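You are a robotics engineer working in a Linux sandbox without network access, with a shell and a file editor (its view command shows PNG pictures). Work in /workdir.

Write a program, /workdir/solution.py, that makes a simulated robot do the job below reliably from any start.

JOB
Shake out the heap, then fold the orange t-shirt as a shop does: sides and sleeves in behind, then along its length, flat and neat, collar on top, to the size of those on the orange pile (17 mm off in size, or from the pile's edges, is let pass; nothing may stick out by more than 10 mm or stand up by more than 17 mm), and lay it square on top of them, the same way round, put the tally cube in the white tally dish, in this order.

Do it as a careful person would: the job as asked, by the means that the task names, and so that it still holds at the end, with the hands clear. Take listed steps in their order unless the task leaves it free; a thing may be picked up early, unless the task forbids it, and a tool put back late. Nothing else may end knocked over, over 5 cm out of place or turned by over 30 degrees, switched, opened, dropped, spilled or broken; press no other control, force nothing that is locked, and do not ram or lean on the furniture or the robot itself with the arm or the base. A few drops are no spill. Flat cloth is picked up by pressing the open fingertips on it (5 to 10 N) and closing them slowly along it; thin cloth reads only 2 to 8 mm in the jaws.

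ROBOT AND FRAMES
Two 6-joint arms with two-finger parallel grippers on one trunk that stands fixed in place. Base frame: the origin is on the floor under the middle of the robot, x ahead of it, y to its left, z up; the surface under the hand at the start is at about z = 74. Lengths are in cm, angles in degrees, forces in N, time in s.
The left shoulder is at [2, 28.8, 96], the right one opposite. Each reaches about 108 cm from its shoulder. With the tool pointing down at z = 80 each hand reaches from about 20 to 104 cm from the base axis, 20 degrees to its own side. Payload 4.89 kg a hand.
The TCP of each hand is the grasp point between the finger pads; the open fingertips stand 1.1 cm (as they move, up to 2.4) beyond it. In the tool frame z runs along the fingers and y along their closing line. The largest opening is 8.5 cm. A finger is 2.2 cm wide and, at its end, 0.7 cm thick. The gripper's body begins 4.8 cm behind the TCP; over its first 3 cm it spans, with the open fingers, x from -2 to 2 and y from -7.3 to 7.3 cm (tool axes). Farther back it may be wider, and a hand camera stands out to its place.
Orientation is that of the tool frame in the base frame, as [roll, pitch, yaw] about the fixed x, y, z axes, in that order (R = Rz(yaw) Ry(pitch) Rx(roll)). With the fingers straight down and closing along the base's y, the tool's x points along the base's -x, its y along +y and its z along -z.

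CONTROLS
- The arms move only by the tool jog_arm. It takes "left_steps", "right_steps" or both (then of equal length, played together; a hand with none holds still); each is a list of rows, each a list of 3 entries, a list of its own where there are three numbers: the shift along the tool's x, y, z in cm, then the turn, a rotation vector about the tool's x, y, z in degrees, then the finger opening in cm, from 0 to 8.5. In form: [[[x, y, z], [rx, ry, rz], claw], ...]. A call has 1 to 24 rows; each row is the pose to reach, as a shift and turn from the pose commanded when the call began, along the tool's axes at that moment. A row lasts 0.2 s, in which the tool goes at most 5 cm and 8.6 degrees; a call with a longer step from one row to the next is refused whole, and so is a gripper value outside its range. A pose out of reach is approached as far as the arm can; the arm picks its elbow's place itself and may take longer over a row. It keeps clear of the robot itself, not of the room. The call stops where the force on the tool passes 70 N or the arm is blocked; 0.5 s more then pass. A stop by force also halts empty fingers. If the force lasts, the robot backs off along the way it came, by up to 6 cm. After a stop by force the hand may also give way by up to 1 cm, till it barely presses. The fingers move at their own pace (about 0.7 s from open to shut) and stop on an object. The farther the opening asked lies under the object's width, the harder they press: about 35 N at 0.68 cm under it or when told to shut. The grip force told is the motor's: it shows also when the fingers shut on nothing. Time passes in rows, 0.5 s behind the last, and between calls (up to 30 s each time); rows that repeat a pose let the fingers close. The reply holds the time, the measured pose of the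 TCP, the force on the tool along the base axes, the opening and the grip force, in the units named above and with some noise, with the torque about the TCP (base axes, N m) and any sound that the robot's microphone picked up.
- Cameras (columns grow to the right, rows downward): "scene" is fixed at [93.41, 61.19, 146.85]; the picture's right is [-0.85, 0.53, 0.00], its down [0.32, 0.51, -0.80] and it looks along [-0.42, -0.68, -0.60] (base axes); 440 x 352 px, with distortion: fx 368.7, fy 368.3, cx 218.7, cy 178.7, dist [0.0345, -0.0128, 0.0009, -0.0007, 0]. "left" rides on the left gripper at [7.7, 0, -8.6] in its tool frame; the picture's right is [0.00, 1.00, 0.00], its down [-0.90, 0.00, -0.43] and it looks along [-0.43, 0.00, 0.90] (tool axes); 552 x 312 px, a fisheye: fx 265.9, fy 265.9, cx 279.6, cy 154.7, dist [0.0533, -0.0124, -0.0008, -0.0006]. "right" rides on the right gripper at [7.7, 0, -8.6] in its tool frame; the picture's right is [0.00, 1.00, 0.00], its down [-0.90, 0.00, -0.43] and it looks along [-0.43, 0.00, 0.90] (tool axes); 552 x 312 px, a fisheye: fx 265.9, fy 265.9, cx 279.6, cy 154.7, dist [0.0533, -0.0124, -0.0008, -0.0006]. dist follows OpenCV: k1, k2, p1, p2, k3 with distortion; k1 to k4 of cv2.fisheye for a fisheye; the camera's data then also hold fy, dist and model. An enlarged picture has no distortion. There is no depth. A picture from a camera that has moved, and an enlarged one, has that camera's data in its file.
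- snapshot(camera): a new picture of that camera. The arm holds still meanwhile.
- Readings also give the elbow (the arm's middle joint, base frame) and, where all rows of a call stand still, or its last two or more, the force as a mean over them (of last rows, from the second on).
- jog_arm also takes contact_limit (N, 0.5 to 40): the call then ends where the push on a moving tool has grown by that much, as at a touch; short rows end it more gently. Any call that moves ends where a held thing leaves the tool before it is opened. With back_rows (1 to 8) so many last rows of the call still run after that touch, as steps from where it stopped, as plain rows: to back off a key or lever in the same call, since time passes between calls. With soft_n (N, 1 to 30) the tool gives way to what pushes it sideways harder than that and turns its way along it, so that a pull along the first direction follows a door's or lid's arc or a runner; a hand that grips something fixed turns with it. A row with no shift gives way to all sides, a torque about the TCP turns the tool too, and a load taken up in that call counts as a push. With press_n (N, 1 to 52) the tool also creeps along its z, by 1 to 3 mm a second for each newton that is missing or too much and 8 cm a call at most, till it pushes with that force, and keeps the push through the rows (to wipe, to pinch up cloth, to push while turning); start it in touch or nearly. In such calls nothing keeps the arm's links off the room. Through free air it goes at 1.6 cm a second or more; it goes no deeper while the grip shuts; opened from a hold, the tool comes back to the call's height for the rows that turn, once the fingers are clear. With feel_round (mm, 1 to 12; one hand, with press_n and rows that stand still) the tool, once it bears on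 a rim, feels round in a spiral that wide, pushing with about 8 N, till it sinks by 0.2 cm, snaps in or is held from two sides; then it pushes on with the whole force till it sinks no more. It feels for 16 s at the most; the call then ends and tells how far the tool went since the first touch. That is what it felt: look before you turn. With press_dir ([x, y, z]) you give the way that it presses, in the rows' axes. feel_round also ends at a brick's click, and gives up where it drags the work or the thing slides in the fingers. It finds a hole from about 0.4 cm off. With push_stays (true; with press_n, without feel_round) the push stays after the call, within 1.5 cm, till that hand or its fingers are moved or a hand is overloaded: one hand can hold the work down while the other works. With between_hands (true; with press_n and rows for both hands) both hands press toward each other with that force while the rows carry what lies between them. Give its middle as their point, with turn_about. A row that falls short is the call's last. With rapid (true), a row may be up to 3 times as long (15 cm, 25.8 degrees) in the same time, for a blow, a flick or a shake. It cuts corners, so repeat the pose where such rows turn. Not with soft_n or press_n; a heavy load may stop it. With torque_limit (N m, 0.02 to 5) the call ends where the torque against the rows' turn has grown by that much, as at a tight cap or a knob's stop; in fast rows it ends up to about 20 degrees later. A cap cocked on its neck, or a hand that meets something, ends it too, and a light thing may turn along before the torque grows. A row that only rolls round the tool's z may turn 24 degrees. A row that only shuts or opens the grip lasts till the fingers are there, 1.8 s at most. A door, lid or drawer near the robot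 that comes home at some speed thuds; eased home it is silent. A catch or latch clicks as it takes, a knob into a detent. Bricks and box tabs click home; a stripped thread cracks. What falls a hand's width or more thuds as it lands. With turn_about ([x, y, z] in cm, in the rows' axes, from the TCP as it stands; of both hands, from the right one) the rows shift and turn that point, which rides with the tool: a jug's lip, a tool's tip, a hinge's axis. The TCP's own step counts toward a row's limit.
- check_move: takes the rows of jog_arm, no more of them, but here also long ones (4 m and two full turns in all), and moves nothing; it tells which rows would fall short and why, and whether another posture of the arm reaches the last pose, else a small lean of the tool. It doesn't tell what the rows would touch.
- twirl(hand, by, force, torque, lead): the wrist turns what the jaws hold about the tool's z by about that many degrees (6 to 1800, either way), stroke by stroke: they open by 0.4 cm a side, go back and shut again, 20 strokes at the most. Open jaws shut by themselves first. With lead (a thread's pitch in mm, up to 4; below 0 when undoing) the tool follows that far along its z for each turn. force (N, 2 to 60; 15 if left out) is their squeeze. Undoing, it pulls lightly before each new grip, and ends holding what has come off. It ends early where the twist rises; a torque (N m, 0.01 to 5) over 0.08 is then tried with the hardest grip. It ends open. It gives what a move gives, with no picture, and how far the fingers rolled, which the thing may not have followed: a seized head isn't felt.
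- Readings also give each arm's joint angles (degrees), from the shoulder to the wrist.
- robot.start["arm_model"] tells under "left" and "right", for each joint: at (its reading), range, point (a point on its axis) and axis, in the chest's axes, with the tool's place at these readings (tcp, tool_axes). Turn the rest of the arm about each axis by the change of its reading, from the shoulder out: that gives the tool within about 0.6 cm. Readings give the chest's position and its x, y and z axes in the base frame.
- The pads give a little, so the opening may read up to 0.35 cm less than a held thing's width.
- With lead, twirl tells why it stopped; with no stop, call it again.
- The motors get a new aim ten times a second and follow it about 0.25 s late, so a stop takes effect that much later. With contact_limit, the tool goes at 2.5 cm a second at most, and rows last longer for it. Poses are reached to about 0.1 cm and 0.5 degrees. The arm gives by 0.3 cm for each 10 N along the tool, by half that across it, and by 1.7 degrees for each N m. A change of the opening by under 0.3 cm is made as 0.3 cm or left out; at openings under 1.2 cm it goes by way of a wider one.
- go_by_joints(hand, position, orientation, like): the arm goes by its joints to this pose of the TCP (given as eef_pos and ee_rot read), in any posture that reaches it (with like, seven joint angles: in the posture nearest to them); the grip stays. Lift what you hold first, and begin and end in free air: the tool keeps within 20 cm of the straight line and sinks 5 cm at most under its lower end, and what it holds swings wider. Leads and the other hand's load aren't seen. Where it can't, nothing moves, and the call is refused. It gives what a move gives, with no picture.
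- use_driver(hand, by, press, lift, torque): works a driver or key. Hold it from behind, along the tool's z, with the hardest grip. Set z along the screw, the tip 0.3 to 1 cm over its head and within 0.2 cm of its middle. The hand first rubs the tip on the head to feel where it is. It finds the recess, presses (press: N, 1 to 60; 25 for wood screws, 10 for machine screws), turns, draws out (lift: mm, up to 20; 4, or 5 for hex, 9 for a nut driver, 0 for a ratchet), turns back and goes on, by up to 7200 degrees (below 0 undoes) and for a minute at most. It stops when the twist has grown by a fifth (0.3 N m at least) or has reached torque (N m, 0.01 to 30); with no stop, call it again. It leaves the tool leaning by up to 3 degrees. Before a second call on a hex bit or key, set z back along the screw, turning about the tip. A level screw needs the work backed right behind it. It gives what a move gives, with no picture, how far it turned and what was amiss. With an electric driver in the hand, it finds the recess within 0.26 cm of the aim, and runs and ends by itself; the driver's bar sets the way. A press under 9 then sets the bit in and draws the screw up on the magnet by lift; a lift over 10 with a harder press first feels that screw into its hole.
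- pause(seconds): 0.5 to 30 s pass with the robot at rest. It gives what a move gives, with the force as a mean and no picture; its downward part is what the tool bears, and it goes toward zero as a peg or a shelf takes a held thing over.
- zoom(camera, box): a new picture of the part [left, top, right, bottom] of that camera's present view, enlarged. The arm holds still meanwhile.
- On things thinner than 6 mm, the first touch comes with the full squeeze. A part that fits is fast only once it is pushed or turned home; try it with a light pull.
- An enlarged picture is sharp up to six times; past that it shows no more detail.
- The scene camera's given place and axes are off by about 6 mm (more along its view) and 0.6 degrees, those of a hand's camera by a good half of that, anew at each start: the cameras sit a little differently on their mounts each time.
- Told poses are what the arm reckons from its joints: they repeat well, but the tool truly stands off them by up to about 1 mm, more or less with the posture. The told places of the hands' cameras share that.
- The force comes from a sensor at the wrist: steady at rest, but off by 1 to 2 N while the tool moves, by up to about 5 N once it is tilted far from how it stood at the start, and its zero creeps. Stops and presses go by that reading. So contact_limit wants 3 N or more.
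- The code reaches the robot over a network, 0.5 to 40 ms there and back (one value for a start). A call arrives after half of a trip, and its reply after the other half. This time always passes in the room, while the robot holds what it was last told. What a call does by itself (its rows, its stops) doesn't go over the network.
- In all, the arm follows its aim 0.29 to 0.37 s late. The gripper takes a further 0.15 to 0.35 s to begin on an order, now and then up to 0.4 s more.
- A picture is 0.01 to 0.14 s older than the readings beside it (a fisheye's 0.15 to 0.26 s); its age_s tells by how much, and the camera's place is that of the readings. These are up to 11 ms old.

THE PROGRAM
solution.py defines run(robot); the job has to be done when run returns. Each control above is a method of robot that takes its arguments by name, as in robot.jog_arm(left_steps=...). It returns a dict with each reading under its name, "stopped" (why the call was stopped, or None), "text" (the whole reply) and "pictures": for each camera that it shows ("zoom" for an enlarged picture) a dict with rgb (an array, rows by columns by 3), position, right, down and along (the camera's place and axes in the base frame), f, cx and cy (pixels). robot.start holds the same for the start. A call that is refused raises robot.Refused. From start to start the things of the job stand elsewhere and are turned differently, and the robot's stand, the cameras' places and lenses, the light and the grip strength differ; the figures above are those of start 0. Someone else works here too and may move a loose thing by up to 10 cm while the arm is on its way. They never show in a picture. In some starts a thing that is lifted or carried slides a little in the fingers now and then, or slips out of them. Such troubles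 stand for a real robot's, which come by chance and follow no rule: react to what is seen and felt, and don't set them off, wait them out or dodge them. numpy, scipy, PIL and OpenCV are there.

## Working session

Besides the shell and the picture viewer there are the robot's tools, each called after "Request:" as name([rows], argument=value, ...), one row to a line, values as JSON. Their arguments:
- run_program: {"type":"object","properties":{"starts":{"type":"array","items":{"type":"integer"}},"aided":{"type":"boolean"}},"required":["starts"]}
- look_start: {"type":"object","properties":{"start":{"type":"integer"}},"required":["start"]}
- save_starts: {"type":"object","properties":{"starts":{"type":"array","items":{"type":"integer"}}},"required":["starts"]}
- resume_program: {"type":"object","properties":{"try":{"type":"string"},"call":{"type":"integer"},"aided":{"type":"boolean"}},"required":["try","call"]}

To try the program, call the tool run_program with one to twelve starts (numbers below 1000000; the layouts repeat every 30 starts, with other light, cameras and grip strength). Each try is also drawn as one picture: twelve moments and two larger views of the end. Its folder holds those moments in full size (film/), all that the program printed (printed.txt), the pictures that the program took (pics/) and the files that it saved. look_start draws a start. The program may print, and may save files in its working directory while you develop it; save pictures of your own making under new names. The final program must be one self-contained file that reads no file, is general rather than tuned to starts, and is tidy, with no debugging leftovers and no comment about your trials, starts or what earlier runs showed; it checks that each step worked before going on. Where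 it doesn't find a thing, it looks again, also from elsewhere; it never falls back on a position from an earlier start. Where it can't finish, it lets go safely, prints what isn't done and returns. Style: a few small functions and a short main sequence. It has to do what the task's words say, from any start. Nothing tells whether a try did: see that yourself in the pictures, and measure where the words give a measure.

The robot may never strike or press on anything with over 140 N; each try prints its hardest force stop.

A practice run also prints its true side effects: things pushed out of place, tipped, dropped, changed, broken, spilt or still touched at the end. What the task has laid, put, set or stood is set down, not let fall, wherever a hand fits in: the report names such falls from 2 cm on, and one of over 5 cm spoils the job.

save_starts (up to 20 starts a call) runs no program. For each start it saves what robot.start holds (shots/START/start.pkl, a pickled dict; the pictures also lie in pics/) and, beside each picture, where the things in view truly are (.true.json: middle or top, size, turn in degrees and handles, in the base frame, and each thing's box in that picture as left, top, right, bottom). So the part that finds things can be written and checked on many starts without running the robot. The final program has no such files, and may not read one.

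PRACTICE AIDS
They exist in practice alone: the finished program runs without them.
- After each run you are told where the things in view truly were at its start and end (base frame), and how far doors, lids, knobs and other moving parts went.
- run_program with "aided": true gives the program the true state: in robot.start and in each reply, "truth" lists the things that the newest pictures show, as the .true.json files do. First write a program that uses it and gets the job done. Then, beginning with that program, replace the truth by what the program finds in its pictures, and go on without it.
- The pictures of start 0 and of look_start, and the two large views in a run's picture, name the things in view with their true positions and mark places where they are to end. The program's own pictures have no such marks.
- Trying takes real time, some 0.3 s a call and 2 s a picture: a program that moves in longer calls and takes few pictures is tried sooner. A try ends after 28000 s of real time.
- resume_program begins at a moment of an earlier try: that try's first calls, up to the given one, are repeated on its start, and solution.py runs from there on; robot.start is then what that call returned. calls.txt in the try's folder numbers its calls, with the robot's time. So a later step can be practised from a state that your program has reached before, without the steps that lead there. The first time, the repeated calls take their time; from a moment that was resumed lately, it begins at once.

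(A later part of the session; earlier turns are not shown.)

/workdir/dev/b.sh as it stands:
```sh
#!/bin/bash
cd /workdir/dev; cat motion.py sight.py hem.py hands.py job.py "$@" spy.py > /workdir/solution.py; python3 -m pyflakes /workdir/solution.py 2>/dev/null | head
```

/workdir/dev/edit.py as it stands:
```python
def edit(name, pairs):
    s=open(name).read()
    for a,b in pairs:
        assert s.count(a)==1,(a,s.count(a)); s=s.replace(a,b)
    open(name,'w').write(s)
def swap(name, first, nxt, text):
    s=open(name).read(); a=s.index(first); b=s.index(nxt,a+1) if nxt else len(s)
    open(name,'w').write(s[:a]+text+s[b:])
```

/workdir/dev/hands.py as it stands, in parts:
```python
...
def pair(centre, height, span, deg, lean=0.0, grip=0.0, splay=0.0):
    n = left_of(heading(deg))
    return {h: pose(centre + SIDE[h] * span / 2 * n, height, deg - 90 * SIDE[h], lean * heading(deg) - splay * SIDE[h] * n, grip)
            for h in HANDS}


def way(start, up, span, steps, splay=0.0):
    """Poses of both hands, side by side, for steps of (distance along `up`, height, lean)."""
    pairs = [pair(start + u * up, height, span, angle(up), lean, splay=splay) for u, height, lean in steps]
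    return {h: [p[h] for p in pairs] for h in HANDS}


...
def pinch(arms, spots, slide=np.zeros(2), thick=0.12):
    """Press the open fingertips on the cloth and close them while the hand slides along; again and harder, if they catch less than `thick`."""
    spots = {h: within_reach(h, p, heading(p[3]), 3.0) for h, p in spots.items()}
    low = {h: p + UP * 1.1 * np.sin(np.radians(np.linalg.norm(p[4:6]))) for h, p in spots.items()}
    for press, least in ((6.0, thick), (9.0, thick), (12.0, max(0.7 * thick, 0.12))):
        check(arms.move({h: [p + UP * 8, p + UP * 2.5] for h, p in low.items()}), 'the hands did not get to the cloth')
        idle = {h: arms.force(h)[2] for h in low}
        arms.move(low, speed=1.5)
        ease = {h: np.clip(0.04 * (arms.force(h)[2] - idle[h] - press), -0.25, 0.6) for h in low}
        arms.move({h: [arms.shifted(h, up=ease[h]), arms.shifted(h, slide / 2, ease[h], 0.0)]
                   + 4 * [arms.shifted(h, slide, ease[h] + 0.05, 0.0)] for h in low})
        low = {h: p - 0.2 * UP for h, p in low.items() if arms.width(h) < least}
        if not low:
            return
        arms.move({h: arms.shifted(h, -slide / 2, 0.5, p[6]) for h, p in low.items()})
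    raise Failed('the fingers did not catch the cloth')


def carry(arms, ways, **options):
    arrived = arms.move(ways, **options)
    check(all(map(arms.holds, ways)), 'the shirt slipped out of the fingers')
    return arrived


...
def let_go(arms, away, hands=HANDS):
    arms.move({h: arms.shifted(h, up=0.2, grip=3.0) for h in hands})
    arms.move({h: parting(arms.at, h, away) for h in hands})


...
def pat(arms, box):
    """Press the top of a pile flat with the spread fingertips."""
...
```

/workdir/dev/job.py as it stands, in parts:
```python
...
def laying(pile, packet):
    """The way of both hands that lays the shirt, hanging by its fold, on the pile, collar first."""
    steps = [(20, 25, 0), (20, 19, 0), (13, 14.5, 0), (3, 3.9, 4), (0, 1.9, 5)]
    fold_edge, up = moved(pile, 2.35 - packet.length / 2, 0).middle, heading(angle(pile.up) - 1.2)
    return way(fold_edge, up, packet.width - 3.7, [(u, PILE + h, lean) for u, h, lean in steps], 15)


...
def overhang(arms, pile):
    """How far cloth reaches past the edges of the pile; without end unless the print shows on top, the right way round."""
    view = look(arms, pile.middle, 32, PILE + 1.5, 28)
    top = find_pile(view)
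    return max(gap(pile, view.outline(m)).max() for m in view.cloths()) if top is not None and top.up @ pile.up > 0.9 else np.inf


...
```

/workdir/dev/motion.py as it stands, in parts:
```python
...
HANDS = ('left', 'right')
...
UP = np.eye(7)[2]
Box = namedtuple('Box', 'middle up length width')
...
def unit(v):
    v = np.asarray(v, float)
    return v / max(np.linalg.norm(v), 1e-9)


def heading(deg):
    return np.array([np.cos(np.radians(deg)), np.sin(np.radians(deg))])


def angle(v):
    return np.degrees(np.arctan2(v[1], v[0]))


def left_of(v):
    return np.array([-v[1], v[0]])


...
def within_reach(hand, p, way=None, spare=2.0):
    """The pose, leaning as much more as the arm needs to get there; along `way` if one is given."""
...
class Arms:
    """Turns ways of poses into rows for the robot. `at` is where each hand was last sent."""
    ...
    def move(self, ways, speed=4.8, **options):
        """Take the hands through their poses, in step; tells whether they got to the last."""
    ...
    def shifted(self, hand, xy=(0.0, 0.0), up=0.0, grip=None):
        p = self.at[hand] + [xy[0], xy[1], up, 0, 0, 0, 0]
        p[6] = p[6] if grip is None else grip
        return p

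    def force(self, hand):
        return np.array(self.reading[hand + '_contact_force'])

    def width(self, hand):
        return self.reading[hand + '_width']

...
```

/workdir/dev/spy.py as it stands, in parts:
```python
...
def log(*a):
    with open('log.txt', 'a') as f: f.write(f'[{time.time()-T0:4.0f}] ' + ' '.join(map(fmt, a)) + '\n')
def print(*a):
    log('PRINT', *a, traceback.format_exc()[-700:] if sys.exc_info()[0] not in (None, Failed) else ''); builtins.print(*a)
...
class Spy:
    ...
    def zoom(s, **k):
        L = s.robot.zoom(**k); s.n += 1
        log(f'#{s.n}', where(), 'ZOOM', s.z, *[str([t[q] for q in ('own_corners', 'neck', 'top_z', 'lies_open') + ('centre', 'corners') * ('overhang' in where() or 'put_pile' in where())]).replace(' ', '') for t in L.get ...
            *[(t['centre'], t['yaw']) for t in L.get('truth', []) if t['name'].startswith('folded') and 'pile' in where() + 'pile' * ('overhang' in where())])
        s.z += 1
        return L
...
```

```bash
cd /workdir/runs; cut -c1-330 043*/log.txt; ls 043*/pics/*.png | tail -14
```

```text
[ 894] t: 234.0
left_eef_pos: [82.11, 11.42, 77.06]
left_ee_rot: [-173.9, 14.9, 91.5]
left_contact_force: [1.5, 1.1, 8.6]
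left_mean force: [1.6, 0.9, 8.09]
left_torque: [-0.02, 0.08, 0.0]
left_width: 0.84
left_gripper_force: 6.1
left_joint angles: [7.8, 58.1, 0.0, 58.4, 112.8, 74.4, -82.0]
left_elbow: [41.69, 36.37, 118.41]
right_eef_pos: [82.16, -4.17, 77.04]
right_ee_rot: [174.2, 14.9, -90.2]
right_contact_force: [1.3, 0.4, 7.8]
right_mean force: [1.12, 0.19, 7.99]
right_torque: [-0.05, 0.06, 0.01]
right_width: 0.72
right_gripper_force: 22.9
right_joint angles: [12.8, 62.1, 0.0, 50.7, 110.4, 74.2, -78.1]
right_elbow: [42.51, -33.01, 115.92]
left joints allow a turn about the tool's z of: [90.0, -250.0]
right joints allow a turn about the tool's z of: [250.0, -90.0]
chest position: [-0.04, 0.01, 95.99]
chest axes: [[1.0, 0.0, 0.0004], [0.0, 1.0, 0.0], [-0.0004, 0.0, 1.0]]
[ 896] {'name': 'folded orange t-shirt', 'centre': [73.6, -24.7, 77.1], 'size': [18.9, 22.9, 2.1], 'yaw': -103.0, 'tilt': 0, 'foot_top_z': [76.1, 78.2]}
[ 898] #1 shots ZOOM 0 [[[65.3,6.6,74.7],[66.8,-0.4,75.6],[73.4,-3.6,75.3],[73.1,-0.5,75.4]],[63.6,3.0,74.2],77.6,0.25]
[ 898] [([[65.3, 6.6, 74.7], [66.8, -0.4, 75.6], [73.4, -3.6, 75.3], [73.1, -0.5, 75.4]], [63.6, 3.0, 74.2])]
[ 930] #2 carry t 236.8 l [66.8, 10.8, 27.6, -90.0, -0.1, -14.6] F[0.1, 0.1, -0.6] w0.32 r [67.0, -3.7, 27.6, 90.2, -0.5, 14.9] F[-0.3, 0.8, -1.6] w0.68 
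[ 931] #3 shots ZOOM 1 [[[65.4,12.2,83.4],[64.7,-0.9,85.2],[66.1,-3.5,89.9],[67.1,1.5,86.7]],[69.3,2.0,80.3],104.4,0.09]
[ 931] [([[65.4, 12.2, 83.4], [64.7, -0.9, 85.2], [66.1, -3.5, 89.9], [67.1, 1.5, 86.7]], [69.3, 2.0, 80.3])]
[ 968] #4 carry t 239.7 l [85.9, -20.7, 28.6, -104.1, 21.1, -33.9] F[-0.3, -0.3, -0.6] w0.32 r [82.7, -34.7, 28.7, 75.7, 3.4, 14.3] F[-0.7, 0.7, -1.3] w0.68 
[ 970] #5 shots ZOOM 2 [[[85.7,-18.4,84.4],[80.8,-31.5,86.3],[81.7,-34.1,90.7],[84.2,-28.9,87.0]],[86.1,-29.2,81.4],105.4,0.1]
[ 970] [([[85.7, -18.4, 84.4], [80.8, -31.5, 86.3], [81.7, -34.1, 90.7], [84.2, -28.9, 87.0]], [86.1, -29.2, 81.4])]
[1006] #6 carry t 243.1 l [67.1, -15.6, 6.1, -104.6, 1.4, -15.7] F[1.3, 0.0, 1.1] w0.32 r [63.1, -29.7, 6.2, 75.8, 8.3, 13.6] F[0.0, -0.1, -1.0] w0.68 
[1008] #7 shots ZOOM 3 [[[82.7,-15.0,76.7],[75.5,-30.4,78.8],[75.4,-31.8,79.0],[80.1,-27.6,78.8]],[84.6,-30.0,77.8],82.9,0.3]
[1008] [([[82.7, -15.0, 76.7], [75.5, -30.4, 78.8], [75.4, -31.8, 79.0], [80.1, -27.6, 78.8]], [84.6, -30.0, 77.8])]
[1019] #8 let_go t 244.6 l [67.0, -15.6, 6.3, -104.6, 1.4, -15.7] F[0.3, 0.6, -0.2] w3.0 r [63.1, -29.7, 6.4, 75.8, 8.3, 13.6] F[-0.9, 0.3, -1.5] w3.0 
[1028] #9 let_go t 245.8 l [64.0, -11.2, 13.2, -104.6, 1.3, -15.8] F[0.3, 0.1, 0.0] w3.04 r [58.4, -32.2, 13.3, 75.7, 8.4, 13.7] F[-0.9, 0.2, -1.7] w3.0 
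[1030] #10 shots ZOOM 4 [[[82.7,-15.0,76.6],[75.6,-30.4,78.8],[75.5,-31.8,79.0],[80.2,-27.6,78.7]],[84.6,-30.0,77.7],82.1,0.32]
[1030] [([[82.7, -15.0, 76.6], [75.6, -30.4, 78.8], [75.5, -31.8, 79.0], [80.2, -27.6, 78.7]], [84.6, -30.0, 77.7])]
[1035] #11  t 250.8 l [55.3, 13.4, 24.9, -45.2, 0.1, -0.0] F[0.3, 0.0, 0.0] w4.04 r [81.3, -24.7, 32.0, -0.2, -0.1, 0.3] F[-0.4, -0.2, -0.3] w8.53 
[1037] #12  ZOOM 5 [[[82.7,-15.0,76.6],[75.6,-30.4,78.8],[75.5,-31.8,79.0],[80.2,-27.6,78.7]],[84.6,-30.0,77.7],82.1,0.32]
[1040] #13 pat t 253.2 l [55.0, 13.3, 25.0, -45.2, 0.1, -0.0] F[0.2, -0.1, 0.6] w4.04 r [75.0, -27.4, 8.2, -12.5, -0.1, -0.3] F[-0.3, -0.5, 0.5] w8.53 
[1047] #14 pat t 255.0 r [75.0, -27.4, 8.2, -12.5, -0.1, -0.3] F[-0.2, 0.0, -0.3] w8.53 
[1056] #15 pat t 257.3 r [76.1, -23.0, 8.2, -12.5, 0.0, -0.3] F[0.0, 0.2, -0.5] w8.53 
[1065] #16 pat t 259.7 r [71.1, -26.6, 8.2, -12.5, 0.0, -0.3] F[-0.6, -0.2, -0.4] w8.53 
[1073] #17 pat t 262.0 r [72.2, -22.1, 8.2, -12.5, 0.0, -0.3] F[-0.5, -0.1, -0.5] w8.53 
[1082] #18 pat t 264.4 r [67.2, -25.7, 8.2, -12.5, -0.1, -0.3] F[0.0, -0.3, -0.3] w8.53 
[1090] #19 pat t 266.7 r [68.2, -21.2, 8.2, -12.5, 0.0, -0.3] F[-0.3, -0.3, -0.3] w8.53 
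[1098] #20 pat t 268.9 r [64.0, -24.9, 8.2, -12.5, 0.0, -0.3] F[-0.3, -0.1, -0.4] w8.53 
[1108] #21 pat t 271.2 r [65.0, -20.5, 8.2, -12.5, -0.1, 0.0] F[-0.1, -0.4, 0.1] w8.53 
[1109] #22 pat t 272.3 r [65.0, -20.4, 16.2, -12.6, -0.1, 0.0] F[-0.3, 0.1, -0.5] w8.53 
[1113] #23 overhang t 275.1 l [45.0, 17.6, 25.0, -44.8, -0.2, -0.1] F[0.3, -0.1, 0.1] w4.04 r [81.3, -24.7, 32.0, 0.2, -0.0, 0.1] F[-0.2, -0.1, -0.4] w8.53 
[1114] #24 overhang ZOOM 6 [[[82.6,-15.0,76.5],[75.7,-30.5,78.8],[75.6,-31.9,79.0],[80.2,-27.6,78.7]],[84.6,-30.0,77.6],81.6,0.33,[72.7,-24.7,79.3],[[59.8,-30.0,79.7],[81.7,-37.4,77.7],[86.7,-18.2,78.5],[65.5,-14.9,79.0]]] ([73.6, -24.7, 77.1] -103.0) ([74.5, -25.1, 75.0] -105.0)
[1115]   = fit_box [73.19, -24.93] [0.97, -0.23] 24.84 20.28
[1115]   = overhang 2.1
[1115] 2.1
043_start2011/pics/136_scene.png
043_start2011/pics/137_zoom.png
043_start2011/pics/139_zoom.png
043_start2011/pics/140_left.png
043_start2011/pics/141_right.png
043_start2011/pics/143_zoom.png
043_start2011/pics/145_zoom.png
043_start2011/pics/148_zoom.png
043_start2011/pics/151_zoom.png
043_start2011/pics/164_zoom.png
```

```bash
cd /workdir/dev; cat > pw.py <<'E'
import glob,re,sys,numpy as np,collections
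D=collections.defaultdict(list)
for f in sorted(glob.glob('/workdir/runs/03[1358]_*/log.txt')):
    L=[l for l in open(f) if re.search(r'\] #\d+ ',l) and 'ZOOM' not in l]
    for i,l in enumerate(L[:-1]):
        name=l.split('#')[1].split()[1]; nxt=L[i+1].split('#')[1].split()[1]
        if name.endswith('pinch') and nxt.endswith('carry'):
            w=dict(re.findall(r' ([lr]) \[[^\]]*\] F\[[^\]]*\] w([\d.]+)',l)); w2=dict(re.findall(r' ([lr]) \[[^\]]*\] F\[[^\]]*\] w([\d.]+)',L[i+1]))
            t=lambda x:float(x.split(' t ')[1].split()[0]); dt=t(l)-t(L[i-1])
            for h in w:
                if h in w2: D[name.split('/')[-2]].append((float(w[h]),float(w2[h]),dt,f.split('/')[-2],h))
for k,v in D.items():
    a=np.array([x[:3] for x in v]); print(k,len(v),'before',np.percentile(a[:,0],[0,5,50,95,100]),'after',np.percentile(a[:,1],[0,5,50,95,100]),'dt',np.percentile(a[:,2],[0,50,95,100]).round(1))
    print('   ',[(x[0],x[1],round(x[2],1),x[3][-4:],x[4]) for x in v if x[0]-x[1]>0.13])
print(sorted(x[1] for x in D['stack']))
E
python3 pw.py
```

```text
shake_out 100 before [0.2   0.23  0.28  0.551 0.8  ] after [0.2    0.23   0.255  0.4325 0.77  ] dt [2.4 3.  6.7 6.8]
    [(0.48, 0.24, 6.7, '1229', 'r'), (0.6, 0.24, 6.6, '1261', 'r'), (0.57, 0.27, 6.6, '1298', 'r'), (0.55, 0.22, 6.7, '1313', 'r')]
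lay_flat 96 before [0.19   0.2275 0.29   0.36   0.4   ] after [0.17   0.2175 0.28   0.3325 0.36  ] dt [1.8 1.9 2.  2. ]
    []
fold_side 188 before [0.2  0.23 0.36 0.52 0.72] after [0.2  0.23 0.35 0.48 0.59] dt [1.8 1.9 2.6 2.9]
    [(0.61, 0.27, 2.8, '1228', 'r'), (0.72, 0.32, 2.5, '1268', 'l'), (0.64, 0.44, 1.9, '1310', 'r'), (0.52, 0.36, 2.2, '1334', 'r'), (0.48, 0.24, 1.9, '1388', 'r')]
fold_length 94 before [0.16   0.2465 0.365  0.52   0.68  ] after [0.16   0.24   0.36   0.4905 0.61  ] dt [1.8 1.9 2.1 2.8]
    []
stack 92 before [0.5  0.56 0.7  0.85 0.89] after [0.5   0.541 0.67  0.8   0.85 ] dt [1.8 2.4 3.  3.2]
    [(0.89, 0.7, 2.5, '1262', 'l'), (0.85, 0.68, 3.2, '1268', 'r'), (0.8, 0.65, 1.8, '1286', 'r')]
heap_ends 11 before [0.23 0.23 0.24 0.5  0.68] after [0.23 0.23 0.24 0.32 0.32] dt [2.2 2.5 6.8 6.8]
    [(0.68, 0.32, 6.8, '1208', 'l')]
[0.5, 0.51, 0.52, 0.52, 0.53, 0.55, 0.55, 0.55, 0.56, 0.57, 0.59, 0.59, 0.59, 0.59, 0.59, 0.6, 0.6, 0.6, 0.6, 0.6, 0.6, 0.61, 0.61, 0.61, 0.62, 0.63, 0.63, 0.64, 0.64, 0.64, 0.64, 0.64, 0.64, 0.64, 0.65, 0.65, 0.65, 0.65, 0.65, 0.66, 0.67, 0.67, 0.67, 0.67, 0.67, 0.67, 0.67, 0.67, 0.67, 0.67, 0.68, 0.68, 0.68, 0.68, 0.68, 0.68, 0.68, 0.68, 0.68, 0.68, 0.69, 0.69, 0.7, 0.7, 0.71, 0.71, 0.71, 0.72, 0.72, 0.72, 0.72, 0.72, 0.73, 0.73, 0.73, 0.73, 0.75, 0.76, 0.76, 0.76, 0.77, 0.77, 0.77, 0.78, 0.79, 0.8, 0.8, 0.8, 0.82, 0.84, 0.85, 0.85]
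```

```bash
cd /workdir/dev
cat > /tmp/e.py <<'E'
from edit import *
edit('hands.py', [("""        low = {h: p - 0.2 * UP for h, p in low.items() if arms.width(h) < least}
        if not low:
            return
        arms.move({h: arms.shifted(h, -slide / 2, 0.5, p[6]) for h, p in low.items()})
""", """        arms.move({h: 2 * [arms.shifted(h, up=0.5)] for h in low})
        low = {h: p - 0.2 * UP for h, p in low.items() if arms.width(h) < least}
        if not low:
            return
        arms.move({h: arms.shifted(h, -slide / 2, grip=p[6]) for h, p in low.items()})
"""), ('''again and harder, if they catch less than `thick`."""''', '''again and harder,
    if they hold less than `thick` once they are lifted."""''')])
E
PYTHONPATH=. python3 /tmp/e.py
cat > e10.py <<'E'

def shots(arms):
    r = arms.robot.zoom(camera='scene', box=[100, 40, 300, 200])
def run(robot):
    arms = Arms(robot)
    for h in HANDS: arms.at[h][6] = 0
    pile = Box(np.array([73.6, -24.7]), heading(-13), 21.6, 17.6)
    up = -left_of(unit(arms.at['left'][:2] - arms.at['right'][:2]))
    edge = (arms.at['left'][:2] + arms.at['right'][:2]) / 2 + 2 * up
    packet = Box(0, up, 22.3, 18.3)
    ways = laying(pile, packet)
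    arms.move({h: 2 * [arms.shifted(h, up=0.5)] for h in HANDS})
    spots = pair(edge, 0.0, packet.width - 4.0, angle(packet.up), -6, 4.5, 15)
    thin = [h for h in HANDS if arms.width(h) < 0.42]
    if thin:
        arms.move({h: arms.shifted(h, packet.up, grip=4.5) for h in thin})
        spots = {h: spots[h] for h in thin}; slide = -2 * packet.up; press = 9
        spots = {h: within_reach(h, p, heading(p[3]), 3.0) for h, p in spots.items()}
        low = {h: p + UP * 1.1 * np.sin(np.radians(np.linalg.norm(p[4:6]))) for h, p in spots.items()}
        arms.move({h: [p + UP * 8, p + UP * 2.5] for h, p in low.items()})
        idle = {h: arms.force(h)[2] for h in low}
        arms.move(low, speed=1.5)
        ease = {h: np.clip(0.04 * (arms.force(h)[2] - idle[h] - press), -0.25, 0.6) for h in low}
        arms.move({h: [arms.shifted(h, up=ease[h]), arms.shifted(h, slide / 2, ease[h], 0.0)]
                   + 4 * [arms.shifted(h, slide, ease[h] + 0.05, 0.0)] for h in low})
        arms.move({h: 2 * [arms.shifted(h, up=0.5)] for h in low})
    shots(arms)
    carry(arms, way(edge, packet.up, packet.width - 3.7, [(-5, 7, 0), (-15, 19, 0), (-17, 28, 0)], 15), speed=4); shots(arms)
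    carry(arms, {h: 3 * poses[:1] for h, poses in ways.items()}, speed=4)
    carry(arms, ways, speed=3)
    let_go(arms, -pile.up)
    pat(arms, pile)
    log(overhang(arms, pile))
E
./b.sh e10.py
```

```text
(no output)
```

Request:
resume_program(try="042_start2011", call=109, aided=true)

```text
start 2011: the program ran to its end; ended at 274 s after 20 calls; force stops 0; side effects: child tee pile was pushed out of place; picture: runs/044_start2011/film.png
truly, at the start (base frame, cm): orange t-shirt middle [85.4, 5.0, 77.2], its own corners (two of the hem, then the upper outer ends) [[93.1, 3.0, 74.1], [86.0, 4.5, 74.1], [83.8, 16.0, 74.1], [88.3, -4.0, 74.1]], the middle of its top edge [78.2, 9.7, 74.5], 21% lying open; tally cube middle [70.9, 38.3, 75.2], turned 91.0 degrees; white tally dish top [96.4, -49.2, 74.3], turned 29.0 degrees; folded orange t-shirt middle [71.3, -33.9, 77.1], turned -107.0 degrees; folded orange t-shirt middle [72.3, -33.7, 75.0], turned -109.0 degrees; white tally dish middle [96.4, -49.2, 75.7], turned 29.0 degrees
truly, at the end (base frame, cm): orange t-shirt middle [72.7, -24.6, 79.4], its own corners (two of the hem, then the upper outer ends) [[82.8, -15.3, 77.0], [75.7, -30.5, 78.6], [75.2, -31.9, 79.2], [79.8, -27.0, 78.6]], the middle of its top edge [84.6, -29.4, 77.9], 32% lying open; tally cube middle [70.9, 38.3, 75.2], turned 91.0 degrees; white tally dish top [96.4, -49.2, 74.3], turned 29.0 degrees; folded orange t-shirt middle [73.6, -24.7, 77.1], turned -103.0 degrees; folded orange t-shirt middle [74.5, -25.1, 75.0], turned -105.0 degrees; white tally dish middle [96.4, -49.2, 75.7], turned 29.0 degrees
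```

```bash
cd /workdir/runs; grep -v " pat " 044*/log.txt | cut -c1-330; cd ../dev; cat > lastz.py <<'E'
import glob,cv2,sys,numpy as np
a=[]
for r in sys.argv[2:]:
    a.append(np.hstack([cv2.resize(cv2.imread(f),(480,480)) for f in sorted(glob.glob(f'/workdir/runs/{r}*/pics/*zoom.png'))[-int(sys.argv[1]):]]))
cv2.imwrite('/workdir/m.png',np.vstack(a))
E
python3 lastz.py 3 043 044
```

```text
[  45] #1  t 235.1 l [81.8, 10.8, 1.0, -89.3, -5.9, -14.9] F[1.4, 0.9, 3.4] w0.76 r [81.9, -3.5, 0.9, 90.6, -5.9, 14.9] F[1.3, 1.1, 2.5] w0.72 
[  48] #2 shots ZOOM 0 [[[65.3,6.6,74.7],[66.8,-0.4,75.6],[73.3,-3.6,75.3],[73.1,-0.5,75.4]],[63.6,3.0,74.2],77.8,0.25]
[  77] #3 carry t 237.6 l [66.8, 10.8, 27.5, -90.0, -0.1, -14.8] F[0.0, 0.1, -0.9] w0.32 r [67.0, -3.7, 27.5, 90.2, -0.6, 14.9] F[-0.5, 0.9, -2.0] w0.68 
[  78] #4 shots ZOOM 1 [[[64.4,13.1,83.5],[63.8,-1.0,85.4],[65.4,-3.4,89.6],[65.8,1.0,87.2]],[67.7,2.1,80.1],104.3,0.09]
[ 104] #5 carry t 240.6 l [86.0, -20.7, 28.7, -104.7, 21.1, -34.1] F[-0.8, -0.4, -0.9] w0.32 r [82.7, -34.7, 28.6, 75.9, 3.2, 14.3] F[-0.8, 0.5, -1.3] w0.68 
[ 135] #6 carry t 243.9 l [66.8, -15.7, 6.2, -103.8, 1.2, -16.0] F[1.0, 0.0, 0.7] w0.32 r [63.2, -29.7, 6.2, 75.6, 8.7, 13.5] F[0.1, 0.2, -1.2] w0.68 
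[ 150] #7 let_go t 245.3 l [66.8, -15.7, 6.3, -103.8, 1.2, -16.0] F[0.7, 0.1, 0.1] w3.0 r [63.2, -29.6, 6.4, 75.6, 8.7, 13.5] F[-0.8, -0.1, -1.4] w3.0 
[ 159] #8 let_go t 246.6 l [63.7, -11.4, 13.3, -103.8, 1.3, -16.0] F[0.6, 0.4, -0.1] w3.04 r [58.5, -32.2, 13.3, 75.6, 8.9, 13.5] F[-0.9, 0.2, -1.6] w3.0 
[ 264] #19 overhang t 273.6 l [45.1, 17.6, 25.0, -45.3, 0.3, 0.1] F[0.5, 0.0, 0.1] w4.04 r [81.3, -24.7, 32.1, -0.2, 0.2, 0.1] F[-0.4, -0.2, -0.5] w8.53 
[ 266] #20 overhang ZOOM 2 [[[82.8,-15.3,77.0],[75.7,-30.5,78.6],[75.2,-31.9,79.2],[79.8,-27.0,78.6]],[84.6,-29.4,77.9],81.8,0.32,[72.7,-24.6,79.4],[[60.1,-29.7,79.7],[82.0,-36.9,78.0],[85.6,-16.5,77.9],[66.3,-14.5,79.2]]] ([73.6, -24.7, 77.1] -103.0) ([74.5, -25.1, 75.0] -105.0)
[ 266]   = fit_box [73.43, -24.9] [0.98, -0.19] 24.63 20.14
[ 266]   = overhang 1.85
[ 266] 1.85
```

View /workdir/m.png

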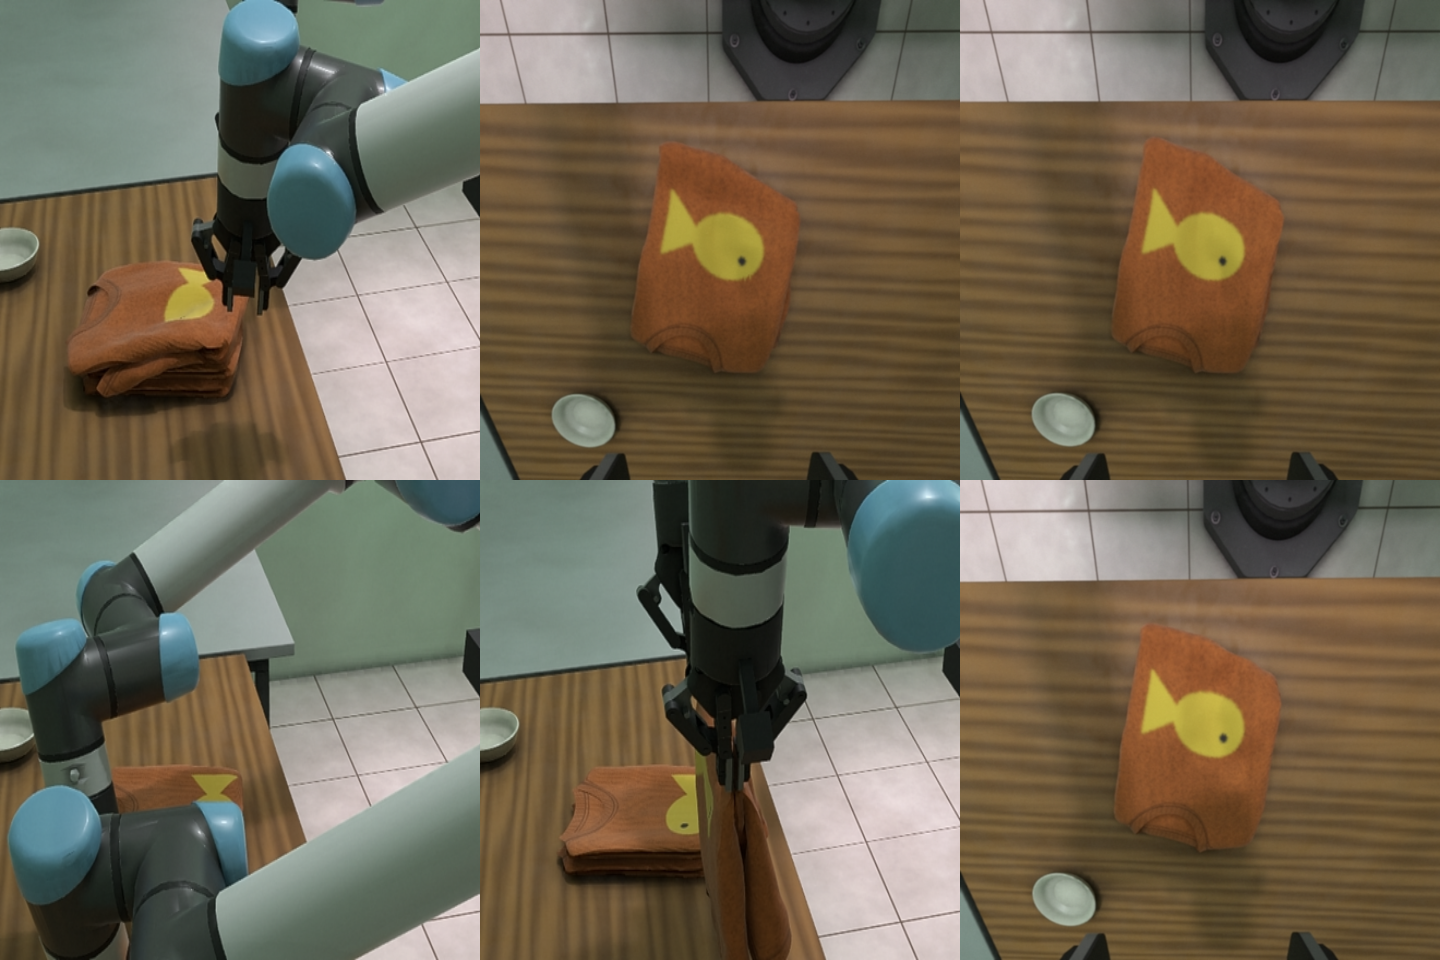

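```bash
cd /workdir/dev && wc -l motion.py sight.py hem.py hands.py job.py && cat hands.py
```

```text
  173 motion.py
  131 sight.py
   42 hem.py
  194 hands.py
  422 job.py
  962 total
# ---------------------------------------------------------------- What the hands can do

class Failed(Exception):
    pass


def check(ok, trouble):
    if not ok:
        raise Failed(trouble)


def other(hand):
    return 'right' if hand == 'left' else 'left'


def nearer(xy):
    return 'left' if xy[1] > 0 else 'right'


def distance(hand, xy):
    return np.linalg.norm(xy - BASE[hand], axis=-1)


def risen(arms, hand, height=10.0):
    return arms.shifted(hand, up=max(0.0, height - arms.at[hand][2]))


def over(hand, centre, height):
    """The pose from which the camera of a hand looks down on a place."""
    p = pose(np.asarray(centre) + [7.7, 0], height, grip=8.5)
    while spare_reach(hand, p)[0] < 2.0:
        p[:2] -= unit(p[:2] - BASE[hand])
    return p


def go_alone(arms, hand, poses, later=None):
    """Take one hand through its poses, after the other has made way for these and for a `later` place."""
    idle = other(hand)
    x, y = max((p[:2] for p in (arms.at[hand], poses[0], later) if p is not None), key=lambda xy: SIDE[idle] * xy[1])
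    aside = pose((np.clip(x - 20, 38, 55), SIDE[idle] * np.clip(SIDE[idle] * y + 38, 10, 60)), 25, -45 * SIDE[idle], grip=4.0)
    for up in (4, -6, 0):
        if arms.move({hand: 2 * [risen(arms, hand, 14)] + poses, idle: [risen(arms, idle, 14), aside]}):
            return True
        for h in HANDS[::-1]:
            arms.move({h: arms.shifted(h, (0, 8 * SIDE[h]), max(up, 9 - arms.at[h][2]))})
    return False


def go_together(arms, poses):
    arms.move({h: [risen(arms, h, 14)] + 3 * [poses[h]] for h in HANDS})


def picture(arms, hand, margin=90):
    """A picture, free of distortion, of what lies under the hand's camera."""
    shot = arms.robot.zoom(camera=hand, box=[margin, 0, 560 - margin, 30])['pictures']['zoom']
    turn = Rotation.from_euler('z', arms.at[hand][3], degrees=True)
    return {**shot, 'position': shot['position'] - turn.apply(arms.camera_error[hand])}


def calibrate(arms, hand, place, level, mask):
    """Measure how far a hand's camera is off its told place, by seeing one mark with the hand turned either way and from either side."""
    out = unit(place - BASE[hand])
    across, centre, seen = left_of(out), place - out * max(0, distance(hand, place) - 75), []
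    for side, turn in ((1, -1), (1, 1), (-1, 1)):
        go_alone(arms, hand, 3 * [pose(centre + (10 * side + 7.7 * turn) * across, 33, angle(out) + 90 * turn, grip=8.5)])
        view = TopView([picture(arms, hand)], place, 14, level, 0.1)
        seen += sorted(map(view.middle, view.blobs(mask(view), 2.5)), key=lambda xy: np.linalg.norm(xy - place))[:1]
    if len(seen) == 3 and np.ptp(seen, axis=0).max() < 3:
        turned, shifted = seen[1] - seen[0], seen[2] - seen[1]
        arms.camera_error[hand] = np.array([turned @ across / 2, -turned @ out / 2, shifted @ across * (42 - level) / 20])


def look(arms, centre, height, level, half):
    hand = nearer(centre)
    go_alone(arms, hand, 3 * [over(hand, centre, height)])
    return TopView([picture(arms, hand)], centre, half, level)


def pair(centre, height, span, deg, lean=0.0, grip=0.0, splay=0.0):
    n = left_of(heading(deg))
    return {h: pose(centre + SIDE[h] * span / 2 * n, height, deg - 90 * SIDE[h], lean * heading(deg) - splay * SIDE[h] * n, grip)
            for h in HANDS}


def way(start, up, span, steps, splay=0.0):
    """Poses of both hands, side by side, for steps of (distance along `up`, height, lean)."""
    pairs = [pair(start + u * up, height, span, angle(up), lean, splay=splay) for u, height, lean in steps]
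    return {h: [p[h] for p in pairs] for h in HANDS}


def arc(start, end, height, lean):
    """The way of a hand that folds cloth over from `start` to `end`."""
    shift, poses = end - start[:2], []
    for t in (0.2, 0.4, 0.6, 0.8, 1.0):
        p = start.copy()
        p[:2] += shift * (0.5 * t + 0.25 * (1 - np.cos(np.pi * t)))
        p[2] += (height - start[2]) * t + 0.4 * np.linalg.norm(shift) * np.sin(np.pi * t)
        p[4:6] -= lean * t * unit(shift)
        poses.append(p)
    return poses


def pinch(arms, spots, slide=np.zeros(2), thick=0.12):
    """Press the open fingertips on the cloth and close them while the hand slides along; again and harder,
    if they hold less than `thick` once they are lifted."""
    spots = {h: within_reach(h, p, heading(p[3]), 3.0) for h, p in spots.items()}
    low = {h: p + UP * 1.1 * np.sin(np.radians(np.linalg.norm(p[4:6]))) for h, p in spots.items()}
    for press, least in ((6.0, thick), (9.0, thick), (12.0, max(0.7 * thick, 0.12))):
        check(arms.move({h: [p + UP * 8, p + UP * 2.5] for h, p in low.items()}), 'the hands did not get to the cloth')
        idle = {h: arms.force(h)[2] for h in low}
        arms.move(low, speed=1.5)
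        ease = {h: np.clip(0.04 * (arms.force(h)[2] - idle[h] - press), -0.25, 0.6) for h in low}
        arms.move({h: [arms.shifted(h, up=ease[h]), arms.shifted(h, slide / 2, ease[h], 0.0)]
                   + 4 * [arms.shifted(h, slide, ease[h] + 0.05, 0.0)] for h in low})
        arms.move({h: 2 * [arms.shifted(h, up=0.5)] for h in low})
        low = {h: p - 0.2 * UP for h, p in low.items() if arms.width(h) < least}
        if not low:
            return
        arms.move({h: arms.shifted(h, -slide / 2, grip=p[6]) for h, p in low.items()})
    raise Failed('the fingers did not catch the cloth')


def carry(arms, ways, **options):
    arrived = arms.move(ways, **options)
    check(all(map(arms.holds, ways)), 'the shirt slipped out of the fingers')
    return arrived


def parting(at, hand, away):
    """The way on which open fingers leave the cloth without dragging it."""
    apart = unit(at[hand][:2] - at[other(hand)][:2])
    return [at[hand] + [*(d * away + up / 2 * apart), up, 0, 0, 0, 0] for d, up in ((2.0, 0.7), (3.5, 3.0), (4.0, 7.0))]


def let_go(arms, away, hands=HANDS):
    arms.move({h: arms.shifted(h, up=0.2, grip=3.0) for h in hands})
    arms.move({h: parting(arms.at, h, away) for h in hands})


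def empty_hands(arms):
    """Lower what the hands hold till it lies on something, let go and rise."""
    full = [h for h in HANDS if arms.holds(h)]
    if full:
        arms.move({h: arms.shifted(h, up=-arms.at[h][2] - 0.2) for h in full}, contact_limit=5)
        arms.move({h: arms.shifted(h, up=0.1, grip=3.7) for h in full})
        arms.move({h: arms.shifted(h, up=10) for h in full})


def slide(arms, start, end, yaw=0.0, turn=0.0):
    """Press the spread fingertips on the folded shirt and slide it over the table, turning it."""
    hand = nearer(start)
    first, last = within_reach(hand, pose(start, 0, yaw, grip=8.5)), within_reach(hand, pose(end, 0, yaw + turn, grip=8.5))
    check(go_alone(arms, hand, [first + UP * 10, first + UP * 2.5], end), 'the hand did not get to the folded shirt')
    idle = arms.force(hand)[2]
    arms.move({hand: first}, speed=1.5)
    while arms.force(hand)[2] - idle < 11.5 and arms.at[hand][2] > -1.5:
        arms.move({hand: arms.shifted(hand, up=-0.2)})
    arms.move({hand: 2 * [last + UP * arms.at[hand][2]]})
    arms.move({hand: arms.shifted(hand, up=8)})


def pat(arms, box):
    """Press the top of a pile flat with the spread fingertips."""
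    hand = nearer(box.middle)
    spots = [within_reach(hand, pose(moved(box, u, n).middle, PILE, angle(box.up), grip=8.5)) for u in (2, -2, -6, -9.3) for n in (-2.3, 2.3)]
    if go_alone(arms, hand, [spots[0] + UP * 10, spots[0] + UP * 4]):
        for p in spots:
            arms.move({hand: [p + UP * 4, p + UP * 2.5, p, p + UP * 4]}, speed=2)
    arms.move({hand: arms.shifted(hand, up=8)})


def pushing(box, ahead, shift):
    """The hand and the poses that push a pile along one of its axes, with the spread fingertips low on the side of the lowest shirt,
    and how cramped that is for the arm."""
    length = np.linalg.norm(shift)
    side = box.middle - ahead * (0.45 + (abs(ahead @ box.up) * box.length + abs(ahead @ left_of(box.up)) * box.width) / 2)
    hand, across = nearer(side + shift / 2), left_of(ahead)
    yaw = wrap(angle(ahead), angle(side - BASE[hand]))
    steps = [(-5.7, 14), (-3.7, 4), *[(k, -0.55) for k in (-3.2, *np.linspace(-3.2, length, 2 + int(length / 4)))], (length - 3, 1.5), (length - 5, 14)]
    ways = [[within_reach(hand, pose(side + off * across + k * unit(shift), height, yaw, 18 * ahead, 8.5)) for k, height in steps] for off in (0, 2.5, -2.5)]
    cramp = [round(max(abs(p[4:6] @ across) + max(0, 6 - spare_reach(hand, p)[1]) for p in poses[2:-2])) for poses in ways]
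    return hand, [p + UP * 0.08 * abs(p[4:6] @ across) for p in ways[np.argmin(cramp)]], min(cramp)


def push(arms, box, ahead, shift):
    """Push a pile, and tell how far the hand got with it."""
    hand, poses, _ = pushing(box, ahead, shift)
    check(go_alone(arms, hand, poses[:2], poses[-3]), 'the hand did not get to the pile')
    pushed = arms.move({hand: poses[2:-2]}, speed=2)
    missing = poses[-3][:2] - arms.at[hand][:2]
    arms.move({hand: poses[-2:] if pushed else [arms.shifted(hand, -3 * ahead, 2), arms.shifted(hand, -5 * ahead, 14)]})
    return shift - missing
```

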